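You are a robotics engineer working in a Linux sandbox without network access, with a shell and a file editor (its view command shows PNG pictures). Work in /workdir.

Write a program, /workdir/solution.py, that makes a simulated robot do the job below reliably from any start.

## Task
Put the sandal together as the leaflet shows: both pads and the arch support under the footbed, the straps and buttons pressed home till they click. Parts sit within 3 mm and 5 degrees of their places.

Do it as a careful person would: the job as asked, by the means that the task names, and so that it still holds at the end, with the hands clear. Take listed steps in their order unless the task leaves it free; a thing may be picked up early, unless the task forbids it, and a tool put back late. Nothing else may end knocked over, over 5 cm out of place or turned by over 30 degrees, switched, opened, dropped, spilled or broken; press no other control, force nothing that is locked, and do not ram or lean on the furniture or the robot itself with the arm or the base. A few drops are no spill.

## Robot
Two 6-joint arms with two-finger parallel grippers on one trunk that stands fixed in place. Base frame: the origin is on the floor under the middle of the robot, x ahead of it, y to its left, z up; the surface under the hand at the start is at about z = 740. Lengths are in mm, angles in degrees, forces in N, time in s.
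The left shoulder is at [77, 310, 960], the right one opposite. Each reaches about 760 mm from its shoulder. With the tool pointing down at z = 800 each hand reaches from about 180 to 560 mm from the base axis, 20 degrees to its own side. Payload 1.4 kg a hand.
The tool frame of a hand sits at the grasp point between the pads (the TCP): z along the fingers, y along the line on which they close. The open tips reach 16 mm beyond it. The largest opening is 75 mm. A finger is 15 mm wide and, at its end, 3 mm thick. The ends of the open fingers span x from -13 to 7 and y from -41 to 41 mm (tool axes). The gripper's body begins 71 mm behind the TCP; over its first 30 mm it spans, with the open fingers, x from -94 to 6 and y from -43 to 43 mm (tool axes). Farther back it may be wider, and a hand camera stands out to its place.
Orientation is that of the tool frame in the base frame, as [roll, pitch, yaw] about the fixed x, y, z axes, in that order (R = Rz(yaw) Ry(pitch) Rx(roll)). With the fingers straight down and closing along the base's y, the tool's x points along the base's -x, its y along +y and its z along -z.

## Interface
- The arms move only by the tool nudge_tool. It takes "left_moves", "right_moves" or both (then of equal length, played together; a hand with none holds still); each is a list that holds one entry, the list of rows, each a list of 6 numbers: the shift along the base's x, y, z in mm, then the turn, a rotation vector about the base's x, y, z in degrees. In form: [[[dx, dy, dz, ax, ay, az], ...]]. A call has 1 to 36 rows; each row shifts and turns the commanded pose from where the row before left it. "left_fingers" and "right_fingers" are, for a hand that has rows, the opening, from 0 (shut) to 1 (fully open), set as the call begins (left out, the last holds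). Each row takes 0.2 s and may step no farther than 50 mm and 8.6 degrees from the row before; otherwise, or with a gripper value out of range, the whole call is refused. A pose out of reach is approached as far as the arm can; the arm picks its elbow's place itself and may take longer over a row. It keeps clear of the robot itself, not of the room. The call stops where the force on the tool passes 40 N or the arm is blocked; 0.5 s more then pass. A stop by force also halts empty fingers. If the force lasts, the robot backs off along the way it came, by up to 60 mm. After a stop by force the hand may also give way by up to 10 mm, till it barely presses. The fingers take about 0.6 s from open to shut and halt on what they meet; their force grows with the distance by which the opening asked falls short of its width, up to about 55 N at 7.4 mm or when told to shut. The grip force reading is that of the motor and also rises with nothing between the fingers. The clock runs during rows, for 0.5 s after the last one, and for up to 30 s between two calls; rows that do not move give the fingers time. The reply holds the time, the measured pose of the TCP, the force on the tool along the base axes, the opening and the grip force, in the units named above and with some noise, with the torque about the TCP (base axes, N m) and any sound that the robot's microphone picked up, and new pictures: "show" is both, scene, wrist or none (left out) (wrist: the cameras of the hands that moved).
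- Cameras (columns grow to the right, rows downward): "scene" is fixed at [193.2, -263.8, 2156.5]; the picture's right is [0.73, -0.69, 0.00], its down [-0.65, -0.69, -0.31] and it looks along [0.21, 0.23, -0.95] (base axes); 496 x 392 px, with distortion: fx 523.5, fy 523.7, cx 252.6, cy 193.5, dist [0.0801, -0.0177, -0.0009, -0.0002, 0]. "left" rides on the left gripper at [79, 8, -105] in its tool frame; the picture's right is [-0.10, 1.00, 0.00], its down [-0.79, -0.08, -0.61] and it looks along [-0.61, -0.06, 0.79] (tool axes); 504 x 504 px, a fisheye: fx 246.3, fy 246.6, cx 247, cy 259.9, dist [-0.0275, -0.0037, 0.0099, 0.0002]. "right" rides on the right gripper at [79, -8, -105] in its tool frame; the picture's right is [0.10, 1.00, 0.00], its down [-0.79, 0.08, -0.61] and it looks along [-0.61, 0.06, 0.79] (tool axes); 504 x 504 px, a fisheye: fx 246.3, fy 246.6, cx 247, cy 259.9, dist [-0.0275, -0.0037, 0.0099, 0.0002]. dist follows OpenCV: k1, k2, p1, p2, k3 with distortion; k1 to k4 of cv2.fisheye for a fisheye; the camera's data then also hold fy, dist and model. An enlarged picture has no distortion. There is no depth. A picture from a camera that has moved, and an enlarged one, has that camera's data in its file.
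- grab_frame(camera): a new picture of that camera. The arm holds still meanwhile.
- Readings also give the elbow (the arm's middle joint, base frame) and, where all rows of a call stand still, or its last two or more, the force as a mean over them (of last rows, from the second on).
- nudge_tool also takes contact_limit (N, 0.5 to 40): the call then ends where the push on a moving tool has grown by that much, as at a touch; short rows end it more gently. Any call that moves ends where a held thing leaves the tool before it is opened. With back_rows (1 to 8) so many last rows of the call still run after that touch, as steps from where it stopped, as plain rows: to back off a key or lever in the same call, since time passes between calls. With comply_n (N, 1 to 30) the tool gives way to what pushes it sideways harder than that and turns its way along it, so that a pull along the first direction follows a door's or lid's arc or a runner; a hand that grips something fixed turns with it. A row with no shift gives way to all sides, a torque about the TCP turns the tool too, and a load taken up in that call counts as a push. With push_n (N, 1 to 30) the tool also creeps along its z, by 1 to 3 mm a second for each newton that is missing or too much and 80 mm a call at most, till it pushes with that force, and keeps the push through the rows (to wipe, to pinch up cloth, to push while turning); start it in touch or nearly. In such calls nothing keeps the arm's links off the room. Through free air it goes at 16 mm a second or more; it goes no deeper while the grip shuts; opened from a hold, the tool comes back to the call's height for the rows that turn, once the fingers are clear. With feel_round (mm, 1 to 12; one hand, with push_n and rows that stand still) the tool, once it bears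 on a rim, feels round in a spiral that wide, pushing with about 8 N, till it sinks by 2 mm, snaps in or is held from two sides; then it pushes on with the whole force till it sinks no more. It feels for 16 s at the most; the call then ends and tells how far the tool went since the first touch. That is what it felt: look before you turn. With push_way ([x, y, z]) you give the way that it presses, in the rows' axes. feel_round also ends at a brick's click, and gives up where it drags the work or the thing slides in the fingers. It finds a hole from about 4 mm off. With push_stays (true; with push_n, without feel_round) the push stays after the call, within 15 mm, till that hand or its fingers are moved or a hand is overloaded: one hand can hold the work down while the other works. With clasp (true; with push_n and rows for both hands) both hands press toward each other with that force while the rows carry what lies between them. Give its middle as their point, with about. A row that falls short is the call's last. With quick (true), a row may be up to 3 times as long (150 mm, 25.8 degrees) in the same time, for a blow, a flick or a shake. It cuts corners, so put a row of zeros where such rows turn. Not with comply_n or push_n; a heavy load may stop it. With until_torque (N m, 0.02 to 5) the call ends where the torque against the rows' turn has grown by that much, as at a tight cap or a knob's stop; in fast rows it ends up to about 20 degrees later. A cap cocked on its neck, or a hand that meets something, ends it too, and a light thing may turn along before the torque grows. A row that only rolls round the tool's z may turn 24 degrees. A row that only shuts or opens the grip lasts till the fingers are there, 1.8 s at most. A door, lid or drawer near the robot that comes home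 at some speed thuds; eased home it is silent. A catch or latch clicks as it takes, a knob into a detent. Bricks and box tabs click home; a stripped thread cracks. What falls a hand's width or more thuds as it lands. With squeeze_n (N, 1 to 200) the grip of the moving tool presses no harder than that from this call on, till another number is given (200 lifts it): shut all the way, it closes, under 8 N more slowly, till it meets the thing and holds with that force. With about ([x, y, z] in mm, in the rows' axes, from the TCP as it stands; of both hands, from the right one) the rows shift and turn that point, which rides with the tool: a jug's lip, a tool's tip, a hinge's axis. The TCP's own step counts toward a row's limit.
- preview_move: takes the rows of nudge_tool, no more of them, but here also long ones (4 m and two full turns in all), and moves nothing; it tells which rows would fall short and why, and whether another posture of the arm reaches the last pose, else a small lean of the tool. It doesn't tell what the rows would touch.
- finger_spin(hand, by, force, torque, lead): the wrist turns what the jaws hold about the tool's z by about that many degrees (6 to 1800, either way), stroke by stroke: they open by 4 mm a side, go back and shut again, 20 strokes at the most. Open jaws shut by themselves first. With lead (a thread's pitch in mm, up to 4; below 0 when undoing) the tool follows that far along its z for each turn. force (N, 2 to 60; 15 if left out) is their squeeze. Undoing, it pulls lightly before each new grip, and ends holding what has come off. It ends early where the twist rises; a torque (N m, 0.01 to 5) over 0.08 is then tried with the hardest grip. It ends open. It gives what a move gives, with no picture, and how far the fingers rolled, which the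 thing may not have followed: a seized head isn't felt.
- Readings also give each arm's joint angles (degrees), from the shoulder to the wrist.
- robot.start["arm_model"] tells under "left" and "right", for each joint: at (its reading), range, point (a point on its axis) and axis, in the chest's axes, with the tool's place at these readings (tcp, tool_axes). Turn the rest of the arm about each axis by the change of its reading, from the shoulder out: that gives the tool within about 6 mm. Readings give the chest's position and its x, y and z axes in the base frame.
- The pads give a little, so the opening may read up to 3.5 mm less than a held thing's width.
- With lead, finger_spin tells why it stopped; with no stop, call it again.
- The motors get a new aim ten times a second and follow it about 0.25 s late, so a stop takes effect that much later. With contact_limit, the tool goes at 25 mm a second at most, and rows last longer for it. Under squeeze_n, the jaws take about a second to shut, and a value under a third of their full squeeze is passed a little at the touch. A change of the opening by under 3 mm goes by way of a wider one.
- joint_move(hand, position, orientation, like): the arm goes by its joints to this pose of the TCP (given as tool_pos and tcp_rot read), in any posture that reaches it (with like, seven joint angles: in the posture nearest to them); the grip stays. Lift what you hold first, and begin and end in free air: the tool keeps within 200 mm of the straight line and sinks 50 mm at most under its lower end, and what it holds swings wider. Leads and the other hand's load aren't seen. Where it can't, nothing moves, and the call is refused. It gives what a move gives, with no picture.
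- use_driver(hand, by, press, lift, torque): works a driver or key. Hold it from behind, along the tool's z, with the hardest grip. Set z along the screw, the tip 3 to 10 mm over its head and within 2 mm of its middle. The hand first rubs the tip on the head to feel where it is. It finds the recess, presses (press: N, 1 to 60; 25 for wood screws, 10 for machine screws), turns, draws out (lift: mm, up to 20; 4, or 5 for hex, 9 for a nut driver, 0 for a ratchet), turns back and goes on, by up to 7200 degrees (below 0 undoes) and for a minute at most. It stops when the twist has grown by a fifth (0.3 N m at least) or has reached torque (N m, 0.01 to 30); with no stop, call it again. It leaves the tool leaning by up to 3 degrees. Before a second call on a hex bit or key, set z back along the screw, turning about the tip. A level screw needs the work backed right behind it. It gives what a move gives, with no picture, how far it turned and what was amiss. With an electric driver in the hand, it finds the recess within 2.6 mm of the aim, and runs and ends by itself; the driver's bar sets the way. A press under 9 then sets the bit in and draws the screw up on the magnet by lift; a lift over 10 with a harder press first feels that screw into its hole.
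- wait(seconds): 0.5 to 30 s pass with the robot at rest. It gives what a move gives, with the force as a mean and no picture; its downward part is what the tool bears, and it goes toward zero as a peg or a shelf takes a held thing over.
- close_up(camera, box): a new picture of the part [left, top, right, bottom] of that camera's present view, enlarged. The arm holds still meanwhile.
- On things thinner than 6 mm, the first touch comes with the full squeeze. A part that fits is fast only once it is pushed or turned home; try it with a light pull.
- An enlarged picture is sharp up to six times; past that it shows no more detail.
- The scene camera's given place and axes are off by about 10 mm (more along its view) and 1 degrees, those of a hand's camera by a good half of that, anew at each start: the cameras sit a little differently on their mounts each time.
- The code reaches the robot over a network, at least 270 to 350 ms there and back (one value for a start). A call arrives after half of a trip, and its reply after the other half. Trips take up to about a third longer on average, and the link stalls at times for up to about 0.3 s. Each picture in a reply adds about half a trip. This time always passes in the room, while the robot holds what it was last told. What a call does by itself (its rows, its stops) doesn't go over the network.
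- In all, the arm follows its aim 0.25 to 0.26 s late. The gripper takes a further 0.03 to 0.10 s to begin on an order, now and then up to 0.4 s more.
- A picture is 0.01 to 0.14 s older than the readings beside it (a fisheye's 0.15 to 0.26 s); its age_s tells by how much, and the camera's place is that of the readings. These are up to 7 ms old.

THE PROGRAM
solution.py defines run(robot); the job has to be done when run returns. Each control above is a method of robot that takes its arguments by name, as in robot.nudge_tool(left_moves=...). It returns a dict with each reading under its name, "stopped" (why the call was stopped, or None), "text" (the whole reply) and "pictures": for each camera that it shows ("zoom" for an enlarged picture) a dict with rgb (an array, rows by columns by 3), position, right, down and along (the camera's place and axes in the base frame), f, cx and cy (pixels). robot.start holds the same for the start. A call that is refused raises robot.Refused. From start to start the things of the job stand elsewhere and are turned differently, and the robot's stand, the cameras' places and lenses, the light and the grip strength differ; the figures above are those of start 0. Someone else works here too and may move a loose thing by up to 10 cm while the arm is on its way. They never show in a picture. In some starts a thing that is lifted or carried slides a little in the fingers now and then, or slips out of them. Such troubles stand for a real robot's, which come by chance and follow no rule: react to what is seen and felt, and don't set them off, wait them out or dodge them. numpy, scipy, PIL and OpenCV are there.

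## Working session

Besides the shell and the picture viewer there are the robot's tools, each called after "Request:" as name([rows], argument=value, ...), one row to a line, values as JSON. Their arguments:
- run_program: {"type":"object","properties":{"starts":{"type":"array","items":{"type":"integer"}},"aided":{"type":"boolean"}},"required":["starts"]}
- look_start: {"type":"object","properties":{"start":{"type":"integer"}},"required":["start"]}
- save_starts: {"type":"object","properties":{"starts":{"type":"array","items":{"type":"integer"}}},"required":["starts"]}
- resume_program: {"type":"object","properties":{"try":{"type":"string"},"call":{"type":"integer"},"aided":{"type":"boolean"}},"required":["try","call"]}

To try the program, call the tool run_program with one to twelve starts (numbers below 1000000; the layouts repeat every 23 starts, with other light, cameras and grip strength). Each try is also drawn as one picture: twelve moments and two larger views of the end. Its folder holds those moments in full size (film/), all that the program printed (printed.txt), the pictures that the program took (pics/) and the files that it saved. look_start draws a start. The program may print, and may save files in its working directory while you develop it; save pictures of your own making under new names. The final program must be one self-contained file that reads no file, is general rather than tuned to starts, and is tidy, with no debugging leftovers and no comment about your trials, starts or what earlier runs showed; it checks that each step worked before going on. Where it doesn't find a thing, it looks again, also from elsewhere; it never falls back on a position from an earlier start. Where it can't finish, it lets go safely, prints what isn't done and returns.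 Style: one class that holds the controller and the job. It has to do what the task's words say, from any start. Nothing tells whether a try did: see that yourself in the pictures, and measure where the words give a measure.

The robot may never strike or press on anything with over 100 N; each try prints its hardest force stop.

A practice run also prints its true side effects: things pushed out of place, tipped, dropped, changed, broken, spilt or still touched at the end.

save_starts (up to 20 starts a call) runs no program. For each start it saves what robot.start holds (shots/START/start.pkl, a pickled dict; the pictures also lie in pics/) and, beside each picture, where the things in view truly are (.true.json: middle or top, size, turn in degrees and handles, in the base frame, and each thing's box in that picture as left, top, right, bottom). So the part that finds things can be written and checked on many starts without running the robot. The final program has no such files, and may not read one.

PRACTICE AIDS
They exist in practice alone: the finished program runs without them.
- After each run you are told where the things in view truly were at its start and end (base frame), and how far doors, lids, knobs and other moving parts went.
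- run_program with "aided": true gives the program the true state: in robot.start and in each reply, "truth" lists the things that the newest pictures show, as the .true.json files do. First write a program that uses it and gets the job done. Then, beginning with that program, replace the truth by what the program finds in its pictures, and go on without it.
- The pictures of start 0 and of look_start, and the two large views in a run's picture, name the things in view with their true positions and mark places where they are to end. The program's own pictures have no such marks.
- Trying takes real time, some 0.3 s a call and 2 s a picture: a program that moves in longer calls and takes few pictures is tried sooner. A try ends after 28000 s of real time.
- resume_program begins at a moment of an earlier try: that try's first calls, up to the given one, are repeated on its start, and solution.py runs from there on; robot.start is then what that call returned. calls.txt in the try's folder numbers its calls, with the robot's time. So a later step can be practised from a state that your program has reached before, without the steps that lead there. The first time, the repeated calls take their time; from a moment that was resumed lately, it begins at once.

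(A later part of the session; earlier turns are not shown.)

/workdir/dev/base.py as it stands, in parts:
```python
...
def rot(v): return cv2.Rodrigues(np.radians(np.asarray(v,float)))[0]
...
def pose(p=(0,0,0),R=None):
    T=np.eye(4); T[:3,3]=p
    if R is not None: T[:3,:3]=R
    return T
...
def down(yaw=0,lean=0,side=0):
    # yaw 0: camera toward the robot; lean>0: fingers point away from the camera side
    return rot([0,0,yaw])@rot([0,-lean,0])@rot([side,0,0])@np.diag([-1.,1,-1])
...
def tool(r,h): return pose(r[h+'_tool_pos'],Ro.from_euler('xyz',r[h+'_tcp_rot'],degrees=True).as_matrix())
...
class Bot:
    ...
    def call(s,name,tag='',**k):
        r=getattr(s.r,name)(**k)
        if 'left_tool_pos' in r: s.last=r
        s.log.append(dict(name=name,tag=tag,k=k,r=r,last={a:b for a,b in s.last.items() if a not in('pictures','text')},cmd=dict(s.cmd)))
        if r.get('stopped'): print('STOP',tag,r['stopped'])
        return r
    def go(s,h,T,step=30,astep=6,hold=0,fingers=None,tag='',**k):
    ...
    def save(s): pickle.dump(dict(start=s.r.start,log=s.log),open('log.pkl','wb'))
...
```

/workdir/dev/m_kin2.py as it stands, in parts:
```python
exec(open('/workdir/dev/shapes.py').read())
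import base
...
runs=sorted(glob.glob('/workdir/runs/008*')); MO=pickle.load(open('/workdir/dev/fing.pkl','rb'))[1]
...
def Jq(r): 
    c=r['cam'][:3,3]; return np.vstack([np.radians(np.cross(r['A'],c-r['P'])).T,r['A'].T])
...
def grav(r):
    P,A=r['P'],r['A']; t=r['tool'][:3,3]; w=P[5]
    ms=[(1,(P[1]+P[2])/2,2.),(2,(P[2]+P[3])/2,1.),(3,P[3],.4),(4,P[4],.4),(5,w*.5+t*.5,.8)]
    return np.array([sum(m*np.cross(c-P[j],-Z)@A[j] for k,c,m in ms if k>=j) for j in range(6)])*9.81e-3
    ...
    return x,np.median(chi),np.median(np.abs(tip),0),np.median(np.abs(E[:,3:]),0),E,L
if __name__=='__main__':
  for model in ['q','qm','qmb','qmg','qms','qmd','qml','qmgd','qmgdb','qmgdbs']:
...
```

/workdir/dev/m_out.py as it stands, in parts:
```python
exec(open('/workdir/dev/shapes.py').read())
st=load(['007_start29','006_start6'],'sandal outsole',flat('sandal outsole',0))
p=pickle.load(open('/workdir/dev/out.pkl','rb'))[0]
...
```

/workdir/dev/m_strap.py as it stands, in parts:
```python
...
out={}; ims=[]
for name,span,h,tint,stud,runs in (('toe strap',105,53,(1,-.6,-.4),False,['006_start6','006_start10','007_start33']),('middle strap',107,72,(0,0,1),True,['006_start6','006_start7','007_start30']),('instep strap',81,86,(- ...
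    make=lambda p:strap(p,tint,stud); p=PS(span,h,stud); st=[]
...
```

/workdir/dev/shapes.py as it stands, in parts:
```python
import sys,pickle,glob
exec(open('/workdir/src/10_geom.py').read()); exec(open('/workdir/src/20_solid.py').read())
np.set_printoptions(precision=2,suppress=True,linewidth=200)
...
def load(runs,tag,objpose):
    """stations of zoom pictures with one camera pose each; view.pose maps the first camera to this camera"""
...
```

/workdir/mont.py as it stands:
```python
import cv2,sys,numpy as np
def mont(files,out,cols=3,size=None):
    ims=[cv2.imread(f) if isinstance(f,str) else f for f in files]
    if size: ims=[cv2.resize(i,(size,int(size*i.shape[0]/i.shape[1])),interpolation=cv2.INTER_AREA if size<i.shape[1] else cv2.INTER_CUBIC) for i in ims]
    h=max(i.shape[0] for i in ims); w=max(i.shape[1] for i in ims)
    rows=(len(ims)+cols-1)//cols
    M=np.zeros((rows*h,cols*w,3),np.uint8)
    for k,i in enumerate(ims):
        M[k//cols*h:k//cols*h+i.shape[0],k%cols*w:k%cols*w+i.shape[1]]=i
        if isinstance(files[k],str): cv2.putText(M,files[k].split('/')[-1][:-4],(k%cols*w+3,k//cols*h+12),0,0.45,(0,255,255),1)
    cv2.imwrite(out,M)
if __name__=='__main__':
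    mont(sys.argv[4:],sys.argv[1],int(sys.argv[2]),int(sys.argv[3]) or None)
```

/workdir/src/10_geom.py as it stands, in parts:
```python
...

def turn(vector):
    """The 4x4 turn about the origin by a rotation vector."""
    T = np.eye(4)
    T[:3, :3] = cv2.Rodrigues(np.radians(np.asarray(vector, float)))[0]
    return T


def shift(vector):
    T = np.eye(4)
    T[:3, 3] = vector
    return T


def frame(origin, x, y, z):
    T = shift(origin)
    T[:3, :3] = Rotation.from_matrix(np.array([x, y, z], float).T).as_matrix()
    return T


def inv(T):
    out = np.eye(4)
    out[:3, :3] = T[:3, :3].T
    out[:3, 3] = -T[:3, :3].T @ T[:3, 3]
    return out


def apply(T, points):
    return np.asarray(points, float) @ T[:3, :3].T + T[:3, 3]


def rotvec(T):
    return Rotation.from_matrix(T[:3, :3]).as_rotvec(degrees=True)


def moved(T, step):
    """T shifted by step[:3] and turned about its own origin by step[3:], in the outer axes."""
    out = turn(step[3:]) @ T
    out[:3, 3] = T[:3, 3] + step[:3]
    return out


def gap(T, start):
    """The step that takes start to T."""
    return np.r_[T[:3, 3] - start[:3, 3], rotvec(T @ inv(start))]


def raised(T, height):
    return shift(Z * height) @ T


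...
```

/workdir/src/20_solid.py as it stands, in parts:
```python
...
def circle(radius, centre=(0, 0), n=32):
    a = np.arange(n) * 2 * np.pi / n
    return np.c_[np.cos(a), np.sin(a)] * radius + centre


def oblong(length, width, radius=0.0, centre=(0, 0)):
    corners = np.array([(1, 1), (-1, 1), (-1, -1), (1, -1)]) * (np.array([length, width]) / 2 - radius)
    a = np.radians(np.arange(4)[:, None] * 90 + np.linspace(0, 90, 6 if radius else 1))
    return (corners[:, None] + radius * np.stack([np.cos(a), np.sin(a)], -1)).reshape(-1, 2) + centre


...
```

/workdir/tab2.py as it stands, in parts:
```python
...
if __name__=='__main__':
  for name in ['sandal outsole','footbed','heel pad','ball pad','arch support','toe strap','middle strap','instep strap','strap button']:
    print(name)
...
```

View /workdir/pics/a.png

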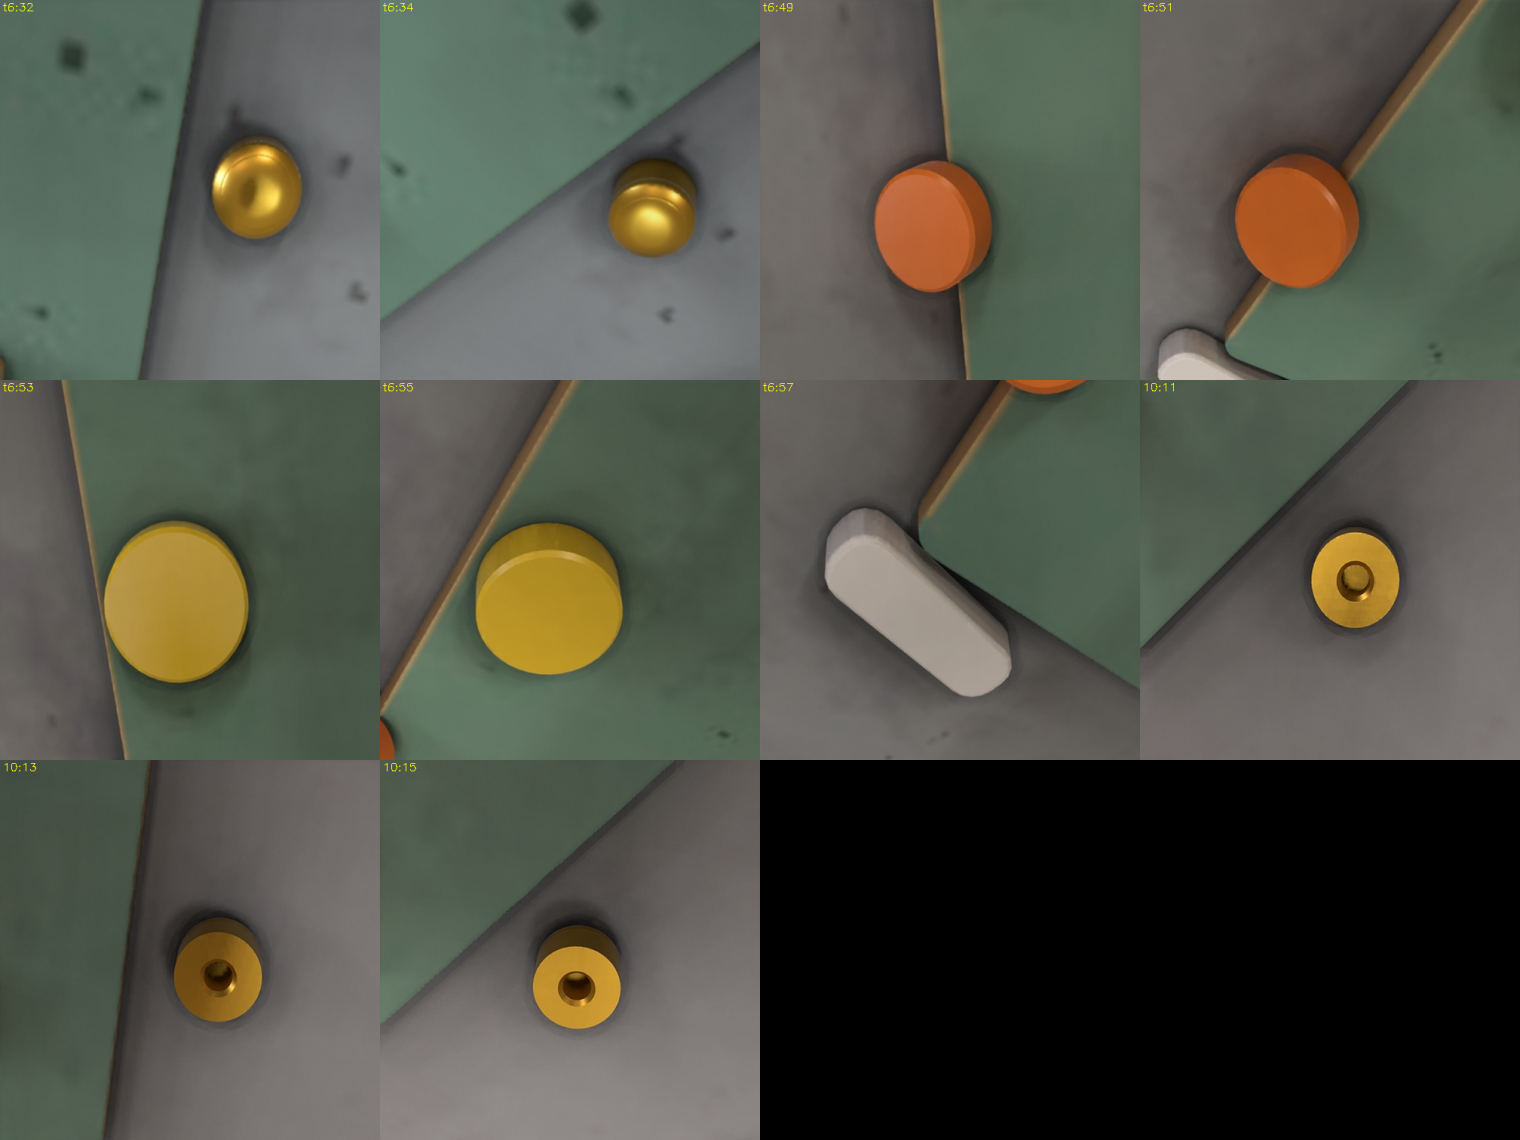

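View /workdir/pics/b.png

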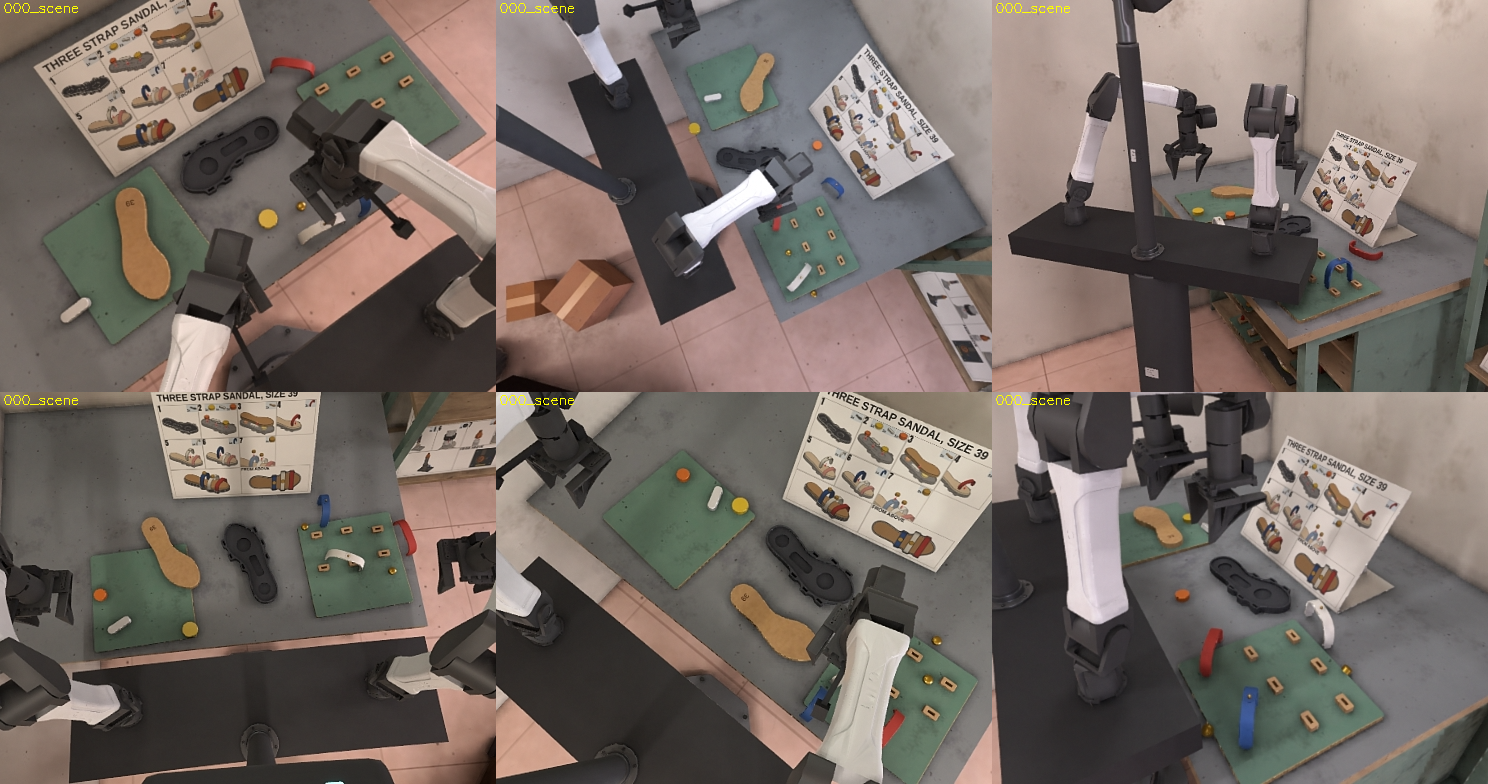

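```bash
cd /workdir && cat > dev/chart.py <<'E'
exec(open('/workdir/dev/shapes.py').read())
import json
def truth(s):
    out={}
    for s2 in (s,s+23):
      for f in glob.glob(f'/workdir/shots/{s2}/pics/*.true.json'):
        d=json.load(open(f)); d=d if isinstance(d,list) else d.get('things',d)
        for t in d: out[(t['name'],round(t['centre'][0]/15),round(t['centre'][1]/15))]=t
    return list(out.values())
COL={'sandal outsole':(0,0,0),'heel pad':(0,120,255),'ball pad':(0,220,220),'arch support':(255,0,255),'footbed':(80,150,200),'instep strap':(255,0,0),'middle strap':(255,200,0),'toe strap':(0,0,255),'strap button':(0,160,200),'strap board':(0,160,0),'footbed board':(0,160,0),'sandal leaflet':(128,128,128)}
if __name__=='__main__':
  ims=[]
  for s in range(23):
    a=np.full((250,400,3),255,np.uint8); k=.27
    f=lambda p:np.round(np.c_[190-np.atleast_2d(p)[:,1]*k,250-np.atleast_2d(p)[:,0]*k]).astype(int)
    for y in(300,-300): cv2.circle(a,tuple(f([60,y])[0]),int(490*k),(220,220,220),1); cv2.circle(a,tuple(f([60,y])[0]),3,(0,0,0),-1)
    for t in truth(s):
        if t['name'] not in COL: print(t['name']); continue
        o=apply(shift([*t['centre'][:2],0])@turn(Z*t['yaw']),np.c_[oblong(*t['size'][:2]),np.zeros(4)])
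        cv2.polylines(a,[f(o)],True,COL[t['name']],1 if 'board' in t['name'] or 'leaf' in t['name'] else 2)
        if 'outsole' in t['name']: cv2.circle(a,tuple(f((o[0]+o[3])/2)[0]),4,(0,0,0),-1)
    cv2.putText(a,str(s),(3,15),0,.5,(0,0,0)); cv2.rectangle(a,(0,0),(399,249),(0,0,0)); ims.append(a)
  mont(ims,'/workdir/pics/a.png',4)
E
python3 dev/chart.py
```

```text
(no output)
```

View /workdir/pics/a.png

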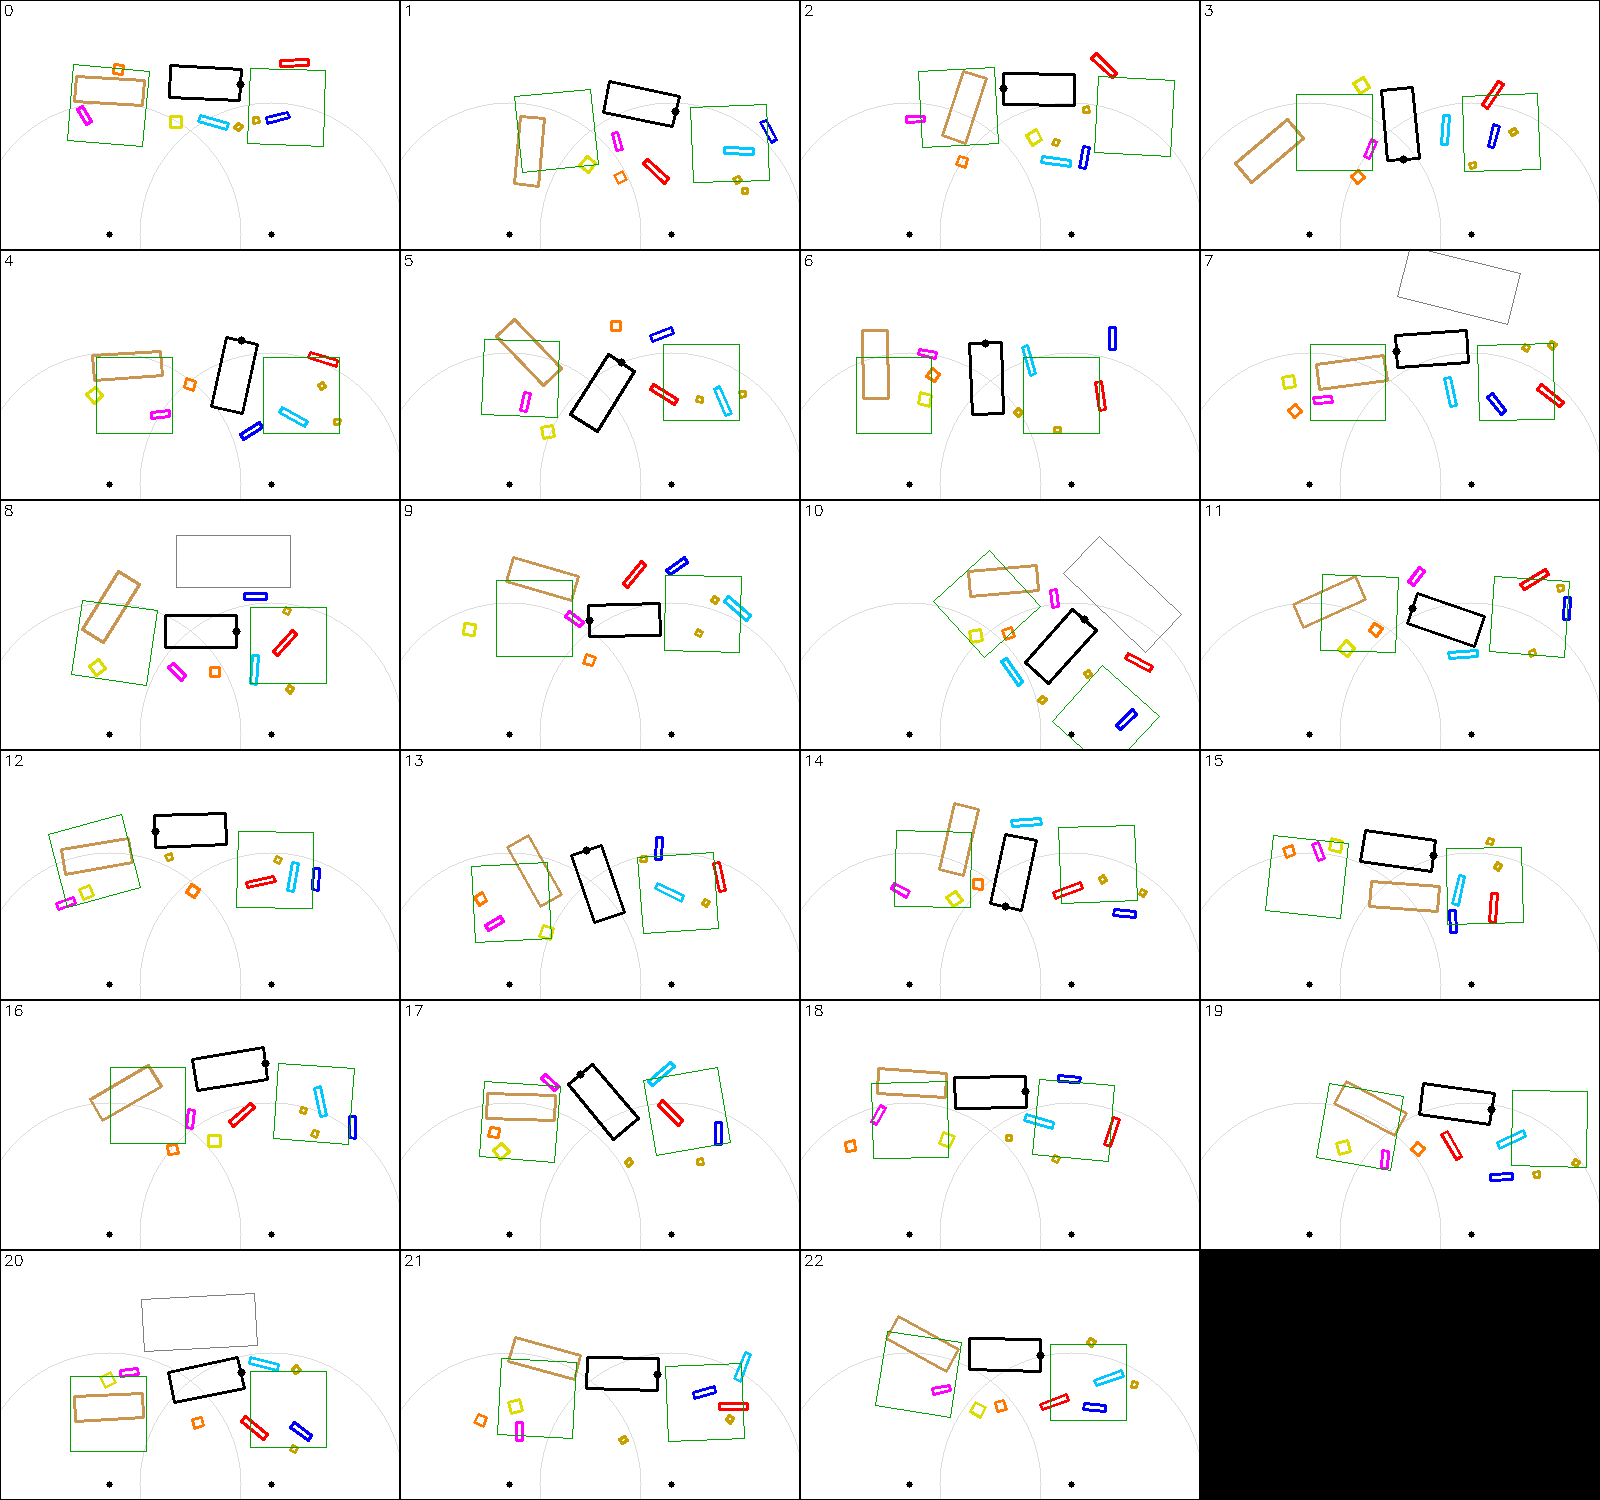

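```bash
cd /workdir && cat > solution.py <<'E'
import sys; sys.path.insert(0,'/workdir/dev')
from base import *
def run(robot):
    b=Bot(robot); h='right'
    b.go('left',pose([220,400,1000],down()),step=45,astep=8)
    t=[t for t in robot.start['truth'] if 'outsole' in t['name']][0]
    P=np.array(t['centre'])+rot([0,0,t['yaw']])@[-80,0,0]
    b.go(h,pose([P[0],P[1],900],down(20)),fingers=0)
    b.go(h,pose([P[0],P[1],805],down(20)),show='wrist')
    r=b.go(h,pose([P[0],P[1],745],down(20)),step=5,contact_limit=6,show='wrist'); print(r['text'])
    b.cmd[h]=tool(r,h)
    r=b.call('nudge_tool',right_moves=[[[0,0,2,0,0,0]]])
    r=b.call('nudge_tool',right_moves=[[[-3,6,0,0,0,0]]*18],show='both'); print(r['text'])
    r=b.call('nudge_tool',right_moves=[[[0,0,20,0,0,0]]*6],show='both')
    b.save()
E
```

```text
(no output)
```

Request:
run_program(starts=[6], aided=true)

```text
start 6: the program ran to its end; ended at 19 s after 7 calls; force stops 0; side effects: none; picture: runs/009_start6/film.png
truly, at the start (base frame, mm): sandal outsole middle [451.0, 15.0, 749.0], turned 2.0 degrees; heel pad middle [464.0, 212.0, 754.0], turned -36.0 degrees; ball pad middle [374.0, 242.0, 756.0], turned -12.0 degrees; arch support middle [544.0, 235.0, 747.0], turned -101.0 degrees; footbed middle [503.0, 426.0, 758.0], turned -179.0 degrees; instep strap middle [600.0, -452.0, 751.0], turned 90.0 degrees; middle strap middle [518.0, -143.0, 780.0], turned -74.0 degrees; toe strap middle [387.0, -408.0, 771.0], turned 99.0 degrees; strap button middle [260.0, -248.0, 755.0], turned 180.0 degrees; strap button middle [327.0, -103.0, 746.0], turned -134.0 degrees; strap board middle [388.0, -262.0, 750.0], turned -90.0 degrees; footbed board middle [388.0, 358.0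, 744.0], turned -90.0 degrees
truly, at the end (base frame, mm): sandal outsole middle [424.0, 49.0, 749.0], turned -22.0 degrees; heel pad middle [464.0, 212.0, 754.0], turned -36.0 degrees; ball pad middle [374.0, 242.0, 756.0], turned -12.0 degrees; arch support middle [544.0, 235.0, 747.0], turned -101.0 degrees; footbed middle [503.0, 426.0, 758.0], turned -179.0 degrees; instep strap middle [600.0, -452.0, 751.0], turned 90.0 degrees; middle strap middle [518.0, -143.0, 780.0], turned -74.0 degrees; toe strap middle [387.0, -408.0, 771.0], turned 99.0 degrees; strap button middle [260.0, -248.0, 755.0], turned 180.0 degrees; strap button middle [327.0, -103.0, 746.0], turned -134.0 degrees; footbed board middle [388.0, 358.0, 744.0], turned -90.0 degrees; strap board middle [388.0, -262.0, 750.0], turned -90.0 degrees; sandal leaflet middle [748.0, 48.0, 873.0], turned -90.0 degrees
STOP  stopped in row 11 (right hand): the force on the tool changed by as much as was asked; the commanded pose now lies on the row's line, as far along as the tool got
time: 10.8
left_tool_pos: [217.3, 400.3, 998.8]
left_tcp_rot: [179.8, -0.4, -179.6]
left_force: [0.8, 0.7, 0.0]
left_torque: [-0.02, 0.02, 0.06]
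left_gripper_width: 75.0
left_grasp_force: 0.0
left_joint angles: [-26.3, -9.9, 0.0, 109.4, 80.8, 90.4, -25.9]
left_elbow: [38.0, 288.0, 1222.6]
right_tool_pos: [369.2, 12.5, 769.3]
right_tcp_rot: [179.8, -0.3, -159.8]
right_force: [5.2, 4.2, 2.5]
right_torque: [0.04, -0.02, 0.01]
right_gripper_width: 0.0
right_grasp_force: 36.2
right_joint angles: [43.0, 58.3, 0.0, 66.2, 55.7, 89.7, 22.8]
right_elbow: [236.3, -133.7, 1096.9]
right joints allow a turn about the tool's z of: [90.0, -140.0]
chest position: [-0.1, 0.1, 960.2]
chest axes: [[1.0, 0.0, 0.0001], [0.0, 1.0, 0.0], [-0.0001, 0.0, 1.0]]
stopped in row 11 (right hand): the force on the tool changed by as much as was asked; the commanded pose now lies on the row's line, as far along as the tool got
time: 16.5
left_tool_pos: [217.2, 400.3, 998.8]
left_tcp_rot: [179.8, -0.4, -179.6]
left_force: [-0.3, -0.3, -0.2]
left_torque: [0.01, -0.01, 0.02]
left_gripper_width: 75.0
left_grasp_force: 0.1
left_joint angles: [-26.3, -9.9, 0.0, 109.4, 80.8, 90.4, -25.9]
left_elbow: [38.0, 288.0, 1222.6]
right_tool_pos: [324.3, 112.2, 773.7]
right_tcp_rot: [-177.8, 1.3, -159.0]
right_force: [-3.2, -12.6, 5.3]
right_torque: [0.02, -0.02, 0.1]
right_gripper_width: 0.0
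right_grasp_force: 36.1
right_joint angles: [55.3, 74.6, 0.0, 32.7, 72.8, 92.6, 34.4]
right_elbow: [217.3, -75.0, 1027.2]
right joints allow a turn about the tool's z of: [80.0, -20.0]
chest position: [-0.1, -0.0, 960.2]
chest axes: [[1.0, 0.0, 0.0], [0.0, 1.0, 0.0001], [0.0, -0.0001, 1.0]]
```

```bash
cd /workdir && sed -i 's/\[\[\[-3,6,0,0,0,0\]\]\*18\],show=.both.); print(r\[.text.\])/[[[-4,3,0,0,0,0]]*30],show="both")/; s/show=.wrist.); print(r\[.text.\])/show="wrist")/' solution.py && cat solution.py | tail -6
```

```text
    r=b.go(h,pose([P[0],P[1],745],down(20)),step=5,contact_limit=6,show="wrist")
    b.cmd[h]=tool(r,h)
    r=b.call('nudge_tool',right_moves=[[[0,0,2,0,0,0]]])
    r=b.call('nudge_tool',right_moves=[[[-4,3,0,0,0,0]]*30],show="both")
    r=b.call('nudge_tool',right_moves=[[[0,0,20,0,0,0]]*6],show='both')
    b.save()
```

Request:
run_program(starts=[6], aided=true)

```text
start 6: the program ran to its end; ended at 22 s after 7 calls; force stops 0; side effects: none; picture: runs/010_start6/film.png
truly, at the start (base frame, mm): sandal outsole middle [451.0, 15.0, 749.0], turned 2.0 degrees; heel pad middle [464.0, 212.0, 754.0], turned -36.0 degrees; ball pad middle [374.0, 242.0, 756.0], turned -12.0 degrees; arch support middle [544.0, 235.0, 747.0], turned -101.0 degrees; footbed middle [503.0, 426.0, 758.0], turned -179.0 degrees; instep strap middle [600.0, -452.0, 751.0], turned 90.0 degrees; middle strap middle [518.0, -143.0, 780.0], turned -74.0 degrees; toe strap middle [387.0, -408.0, 771.0], turned 99.0 degrees; strap button middle [260.0, -248.0, 755.0], turned 180.0 degrees; strap button middle [327.0, -103.0, 746.0], turned -134.0 degrees; strap board middle [388.0, -262.0, 750.0], turned -90.0 degrees; footbed board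 middle [388.0, 358.0, 744.0], turned -90.0 degrees
truly, at the end (base frame, mm): sandal outsole middle [362.0, 55.0, 749.0], turned -18.0 degrees; heel pad middle [464.0, 212.0, 754.0], turned -36.0 degrees; ball pad middle [374.0, 242.0, 756.0], turned -12.0 degrees; arch support middle [544.0, 235.0, 747.0], turned -101.0 degrees; footbed middle [503.0, 426.0, 758.0], turned -179.0 degrees; instep strap middle [600.0, -452.0, 751.0], turned 90.0 degrees; middle strap middle [518.0, -143.0, 780.0], turned -74.0 degrees; toe strap middle [387.0, -408.0, 771.0], turned 99.0 degrees; strap button middle [260.0, -248.0, 755.0], turned 180.0 degrees; strap button middle [327.0, -103.0, 746.0], turned -134.0 degrees; footbed board middle [388.0, 358.0, 744.0], turned -90.0 degrees; strap board middle [388.0, -262.0, 750.0], turned -90.0 degrees
STOP  stopped in row 10 (right hand): the force on the tool changed by as much as was asked; the commanded pose now lies on the row's line, as far along as the tool got
```

```bash
cd /workdir && python3 - <<'E'
import pickle,numpy as np
for s in (0,10):
  S=pickle.load(open(f'shots/{s}/start.pkl','rb'))
  for h in ('right','left') if s==0 else ('right',):
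    m=S['arm_model'][h]
    for k,v in m.items(): print(h,k,v)
print([k for k in S]); print(S['chest position'],S['chest axes'])
E
export OMP_NUM_THREADS=1; cat > dev/m_kin4.py <<'E'
__name__='x'
exec(open('/workdir/dev/m_kin2.py').read())
for run,h,L in sets:
    d=np.array([r['qc']-r['q'] for r in L]); dq=np.array([r['dq'] for r in L]); g=np.array([grav(r) for r in L]); out=[]
    for j in range(6):
        k=np.abs(dq[:,j])>6; A=np.c_[np.sign(dq[k,j]),np.ones(k.sum())]; x=np.linalg.lstsq(A,d[k,j],rcond=None)[0]; out.append([*x,np.median(np.abs(d[k,j]-A@x))])
    o=np.array(out).T; print(run[-7:],h[0],'fric',o[0],'bias',o[1],'res',o[2])
E
python3 dev/m_kin4.py
```

```text
right at [19.58, 18.37, 0.0, 88.11, 73.06, 89.6, 19.0]
right range [[-148.0, 173.0], [-88.0, 118.0], [0.0, 0.0], [2.0, 175.0], [-88.0, 88.0], [2.0, 178.0], [-118.0, 118.0]]
right point [[60.0, -300.0, -40.9], [78.8, -293.3, 0.0], [78.8, -293.3, 0.0], [157.2, -265.4, 250.5], [394.6, -181.0, 238.6], [432.4, -167.6, 164.9], [395.4, -180.5, 129.3]]
right axis [[0.0, 0.0, 1.0], [-0.3351, 0.9422, 0.0], [0.0, 0.0, 0.0], [-0.3351, 0.9422, 0.0], [-0.3351, 0.9422, 0.0], [-0.9422, -0.3351, -0.0081], [0.0053, 0.0092, -0.9999]]
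right slides [False, False, False, False, False, False, False]
right tcp [352.1, -179.7, -1.9]
right tool_axes [[-0.9999, -0.0101, -0.0054], [-0.0101, 0.9999, 0.0092], [0.0053, 0.0092, -0.9999]]
left at [-31.4, 4.65, 0.0, 93.55, 81.67, 90.41, -30.96]
left range [[-148.0, 173.0], [-88.0, 118.0], [0.0, 0.0], [2.0, 175.0], [-88.0, 88.0], [2.0, 178.0], [-118.0, 118.0]]
left point [[60.0, 300.0, -40.9], [77.1, 310.4, 0.0], [77.1, 310.4, 0.0], [95.3, 321.5, 263.1], [309.6, 452.3, 287.6], [343.5, 473.0, 213.7], [309.7, 452.7, 178.3]]
left axis [[0.0, 0.0, -1.0], [-0.5209, 0.8536, 0.0], [0.0, 0.0, 0.0], [-0.5209, 0.8536, 0.0], [-0.5209, 0.8536, 0.0], [0.8536, 0.5209, 0.0023], [0.0018, -0.0074, 1.0]]
left slides [False, False, False, False, False, False, False]
left tcp [265.5, 453.3, 47.4]
left tool_axes [[-1.0, -0.0077, 0.0017], [-0.0076, 0.9999, 0.0074], [-0.0018, 0.0074, -1.0]]
right at [0.48, -6.12, 0.0, 115.23, 70.56, 89.63, -0.03]
right range [[-148.0, 173.0], [-88.0, 118.0], [0.0, 0.0], [2.0, 175.0], [-88.0, 88.0], [2.0, 178.0], [-118.0, 118.0]]
right point [[60.0, -300.0, -40.9], [80.0, -299.8, 0.0], [80.0, -299.8, 0.0], [51.8, -300.0, 262.5], [303.0, -297.9, 239.0], [342.9, -297.6, 165.2], [303.6, -297.7, 129.7]]
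right axis [[0.0, 0.0, 1.0], [-0.0084, 1.0, 0.0], [0.0, 0.0, 0.0], [-0.0084, 1.0, 0.0], [-0.0084, 1.0, 0.0], [-1.0, -0.0084, -0.0058], [0.0057, 0.0065, -1.0]]
right slides [False, False, False, False, False, False, False]
right tcp [260.4, -297.3, -1.5]
right tool_axes [[-0.9999, -0.0089, -0.0058], [-0.009, 0.9999, 0.0064], [0.0057, 0.0065, -1.0]]
['stopped', 'text', 'time', 'left_tool_pos', 'left_tcp_rot', 'left_force', 'left_torque', 'left_gripper_width', 'left_grasp_force', 'left_joint angles', 'left_elbow', 'right_tool_pos', 'right_tcp_rot', 'right_force', 'right_torque', 'right_gripper_width', 'right_grasp_force', 'right_joint angles', 'right_elbow', 'chest position', 'chest axes', 'pictures', 'arm_model']
[0.1, 0.1, 959.8] [[1.0, 0.0, 0.0], [0.0, 1.0, 0.0], [0.0, 0.0, 1.0]]
start26 l fric [-0.21  0.14  0.26  0.33  0.44  0.44] bias [-0.05  0.75 -0.7   0.09 -0.16 -0.09] res [0.1  0.28 0.27 0.35 0.09 0.25]
start26 r fric [-0.04  0.05  0.12  0.38  0.51  0.71] bias [-0.07  0.21 -0.37  0.02  0.03 -0.03] res [0.15 0.29 0.28 0.3  0.12 0.09]
start29 l fric [0.1  0.19 0.09 0.41 0.48 0.8 ] bias [ 0.01  0.02  0.18 -0.25  0.05  0.14] res [0.16 0.22 0.26 0.28 0.1  0.12]
start29 r fric [0.08 0.1  0.07 0.3  0.57 0.5 ] bias [-0.24  0.21  0.   -0.34 -0.   -0.44] res [0.13 0.2  0.18 0.32 0.16 0.16]
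_start3 l fric [-0.09 -0.06 -0.18 -0.27  0.63  0.47] bias [-0.42  0.98 -1.72  1.1   0.39  0.02] res [0.41 0.46 1.02 0.98 0.54 0.26]
_start3 r fric [-0.1   0.28  0.17  0.25  0.5   0.65] bias [ 0.02  0.36 -0.69  0.46 -0.17  0.11] res [0.14 0.22 0.48 0.36 0.19 0.21]
start41 l fric [0.04 0.23 0.15 0.21 0.38 0.51] bias [ 0.09 -0.   -0.35  0.38  0.02  0.2 ] res [0.08 0.21 0.24 0.31 0.14 0.1 ]
start41 r fric [-0.03 -0.02 -0.04 -0.14  0.61  0.65] bias [-0.12 -0.05 -0.33  0.22 -0.37 -0.29] res [0.14 0.3  0.94 0.43 0.43 0.27]
start52 l fric [-0.02  0.28  0.35  0.18  0.54  0.63] bias [ 0.03  0.13 -0.09 -0.01 -0.12  0.05] res [0.18 0.37 0.42 0.15 0.09 0.19]
start52 r fric [-0.01  0.26  0.14 -0.18  0.33  0.36] bias [ 0.27  0.77 -0.91  0.83  0.31  0.01] res [0.62 1.04 1.5  1.01 0.32 0.29]
_start6 l fric [-0.65  0.67  1.09  0.25  0.38  0.44] bias [-0.94  1.77 -3.72  2.98  0.67  0.47] res [0.65 1.45 2.5  2.86 1.39 0.6 ]
_start6 r fric [-0.03  0.15  0.21  0.34  0.42  0.4 ] bias [ 0.11  0.4  -0.66  0.25 -0.01  0.09] res [0.19 0.24 0.27 0.21 0.15 0.16]
```

```bash
cd /workdir && python3 - <<'E'
s=open('src/10_geom.py').read()
a=s.index('def turn(vector)'); b=s.index('def raised(')
s=s[:a]+'''def shift(vector):
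    """The 4x4 shift by a vector. This and the next helpers also take stacks."""
    vector = np.asarray(vector, float)
    T = np.tile(np.eye(4), vector.shape[:-1] + (1, 1))
    T[..., :3, 3] = vector
    return T


def turn(vector):
    """The 4x4 turn about the origin by a rotation vector."""
    vector = np.asarray(vector, float)
    T = shift(vector * 0)
    T[..., :3, :3] = Rotation.from_rotvec(vector.reshape(-1, 3), degrees=True).as_matrix().reshape(vector.shape + (3,))
    return T


def about(axis, degrees):
    return turn(np.multiply.outer(degrees, axis))


def inv(T):
    out = shift(-np.einsum("...ji,...j->...i", T[..., :3, :3], T[..., :3, 3]))
    out[..., :3, :3] = np.swapaxes(T[..., :3, :3], -1, -2)
    return out


def apply(T, points):
    points = np.asarray(points, float)
    return points @ np.swapaxes(T[..., :3, :3], -1, -2) + (T[..., None, :3, 3] if points.ndim > 1 else T[..., :3, 3])


def moved(T, step):
    """T shifted by step[:3] and turned about its own origin by step[3:], in the outer axes."""
    step = np.asarray(step, float)
    out = turn(step[..., 3:]) @ T
    out[..., :3, 3] = T[..., :3, 3] + step[..., :3]
    return out


def gap(T, start):
    """The step that takes start to T."""
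    R = (T @ inv(start))[..., :3, :3]
    turned = Rotation.from_matrix(R.reshape(-1, 3, 3)).as_rotvec(degrees=True).reshape(R.shape[:-1])
    return np.concatenate([T[..., :3, 3] - start[..., :3, 3], turned], -1)


def frame(origin, x, y, z):
    T = shift(origin)
    T[:3, :3] = Rotation.from_matrix(np.array([x, y, z], float).T).as_matrix()
    return T


'''+s[b:]
s=s.replace("return shift(Z * height) @ T","return shift(np.multiply.outer(height, Z)) @ T")
open('src/10_geom.py','w').write(s)
E
cat > src/40_arm.py <<'E'
# ---------------------------------------------------------------- the arms

# An arm has the joints: azimuth, shoulder, elbow, wrist pitch, wrist side and roll.
AXES = np.array([Z, Y, Y, Y, X, Z])
LINKS = np.array([(0, 0, 0), (20, 0, 0), (0, 0, 264), (0, 0, 252.2), (0, 0, 73.7), (0, 0, 0), (43.9, 0, 166.8)])
LOW = np.array([-120, -60, 12, -74.2, -70, -118])
HIGH = np.array([120, 118, 155, 101.8, 70, 118])
FRICTION = np.array([0.12, 0.16, 0.16, 0.3, 0.45, 0.5])


def chain(q):
    """The frames of the six joints and of the tool, in the axes of the arm's base."""
    q = np.asarray(q, float)
    frames = [np.eye(4)]
    for k in range(6):
        frames.append(frames[-1] @ shift(LINKS[k]) @ about(AXES[k], q[..., k]))
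    return np.stack(frames[1:] + [frames[-1] @ shift(LINKS[6])], -3)


def joints_at(T):
    """The joint angles for a tool pose in the axes of the arm's base; out of reach, the elbow is straight."""
    x, y, z = np.moveaxis(apply(T, -LINKS[6]), -1, 0)
    azimuth = np.arctan2(y, x)
    c, s = np.cos(azimuth)[..., None], np.sin(azimuth)[..., None]
    out, across = c * T[..., 0, :3] + s * T[..., 1, :3], c * T[..., 1, :3] - s * T[..., 0, :3]
    pitch = np.arctan2(out[..., 2], T[..., 2, 2]) % (2 * np.pi)
    upper, fore, wrist = LINKS[2:5, 2]
    r, z = np.hypot(x, y) - LINKS[1, 0] - wrist * np.sin(pitch), z - wrist * np.cos(pitch)
    elbow = np.arccos(np.clip((r * r + z * z - upper ** 2 - fore ** 2) / (2 * upper * fore), -1, 1))
    shoulder = np.arctan2(r, z) - np.arctan2(fore * np.sin(elbow), upper + fore * np.cos(elbow))
    return np.degrees(np.stack([azimuth, shoulder, elbow, pitch - shoulder - elbow,
                                -np.arcsin(np.clip(across[..., 2], -1, 1)),
                                np.arctan2(across[..., 0], across[..., 1])], -1))


def deflection(q, errors):
    """How far the true joint angles lie from those read: a constant and a sag under the hand's weight."""
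    frames = chain(q)
    lever = apply(frames[..., 6, :, :], (-30, 0, -110))[..., None, :] - frames[..., :6, :3, 3]
    axes = np.einsum("...kij,kj->...ki", frames[..., :6, :3, :3], AXES)
    return errors[..., :6] + errors[..., 6:12] * np.cross(lever, axes)[..., 2] / 100


def true_tool(base, q, errors):
    return moved(base, errors[..., 12:]) @ chain(q + deflection(q, errors))[..., 6, :, :]
E
cat > dev/m_kin5.py <<'E'
__name__='x'
exec(open('/workdir/dev/m_kin2.py').read()); exec(open('/workdir/src/40_arm.py').read())
SD=np.array([1,1,1.2,1.5,2,2.5, .001,.5,.5,.6,.6,.6, 6,6,4,.5,.5,.3, 1.5,1.5,1.5,.4,.4,.4]); MEAN=np.zeros(24)
for rep in range(3):
  Xs=[];Es=[]
  for run,h,L in sets:
    L=[r for r in L if r['ok']]; B=shift([60,300 if h=='left' else -300,960])
    tool=np.array([r['tool'] for r in L]); q=joints_at(inv(B)@tool); M=inv(tool[0])@L[0]['cam']; true=np.array([r['true'] for r in L])
    if rep==0 and h=='right' and run==runs[0]: print(q[:2],L[0]['q'],L[1]['q'],np.abs(gap(B@chain(q)[:,6],tool)).max())
    W=np.array([np.linalg.cholesky(np.linalg.inv(np.linalg.inv(r['H'])*.3+Jq(r)@Jq(r).T*.15**2)).T for r in L])
    cam=lambda x: true_tool(B,q,x[:18])@moved(M,x[18:])
    f=lambda x: np.r_[(x-MEAN)/SD,np.einsum('nij,nj->ni',W,gap(true,cam(x))).ravel()]
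    s=least_squares(f,MEAN,loss='soft_l1',f_scale=2); Xs.append(s.x); Es.append([*np.median(np.abs(gap(true@inv(M),cam(s.x)@inv(M))),0),s.cost/len(L)])
  Xs=np.array(Xs); MEAN=Xs.mean(0); MEAN[:6]=0; print(np.mean(Es,0))
print(Xs.mean(0).reshape(4,6)); print(Xs.std(0).reshape(4,6))
E
export OMP_NUM_THREADS=1; time python3 dev/m_kin5.py
```

```text
[[ 16.32  23.55  70.82  82.43 -14.26  37.73]
 [  0.09  11.4   97.09  55.07  -6.13  -9.03]] [16.4 23.5 84.7 68.5 75.8 37.8] [  0.1  11.5 110.7  41.3  83.9  -9. ] 1.1368683772161603e-13
[0.67 0.71 0.53 0.13 0.17 0.23 4.1 ]
[0.67 0.7  0.52 0.13 0.17 0.23 3.91]
[0.67 0.71 0.52 0.13 0.17 0.23 3.9 ]
[[ 0.19 -0.08  0.48 -0.34  0.93 -0.6 ]
 [ 0.    0.13  0.02  0.72  1.47  0.28]
 [ 0.43  1.66 -1.24 -0.05 -0.86  0.05]
 [-0.05  0.29 -1.89 -0.03 -0.13 -0.07]]
[[0.34 0.46 0.74 1.02 1.53 2.41]
 [0.   0.06 0.12 0.15 0.27 0.26]
 [4.94 3.17 1.58 0.2  0.2  0.03]
 [0.43 0.34 0.7  0.16 0.14 0.04]]
real	0m14.818s
user	0m13.634s
sys	0m0.250s
```

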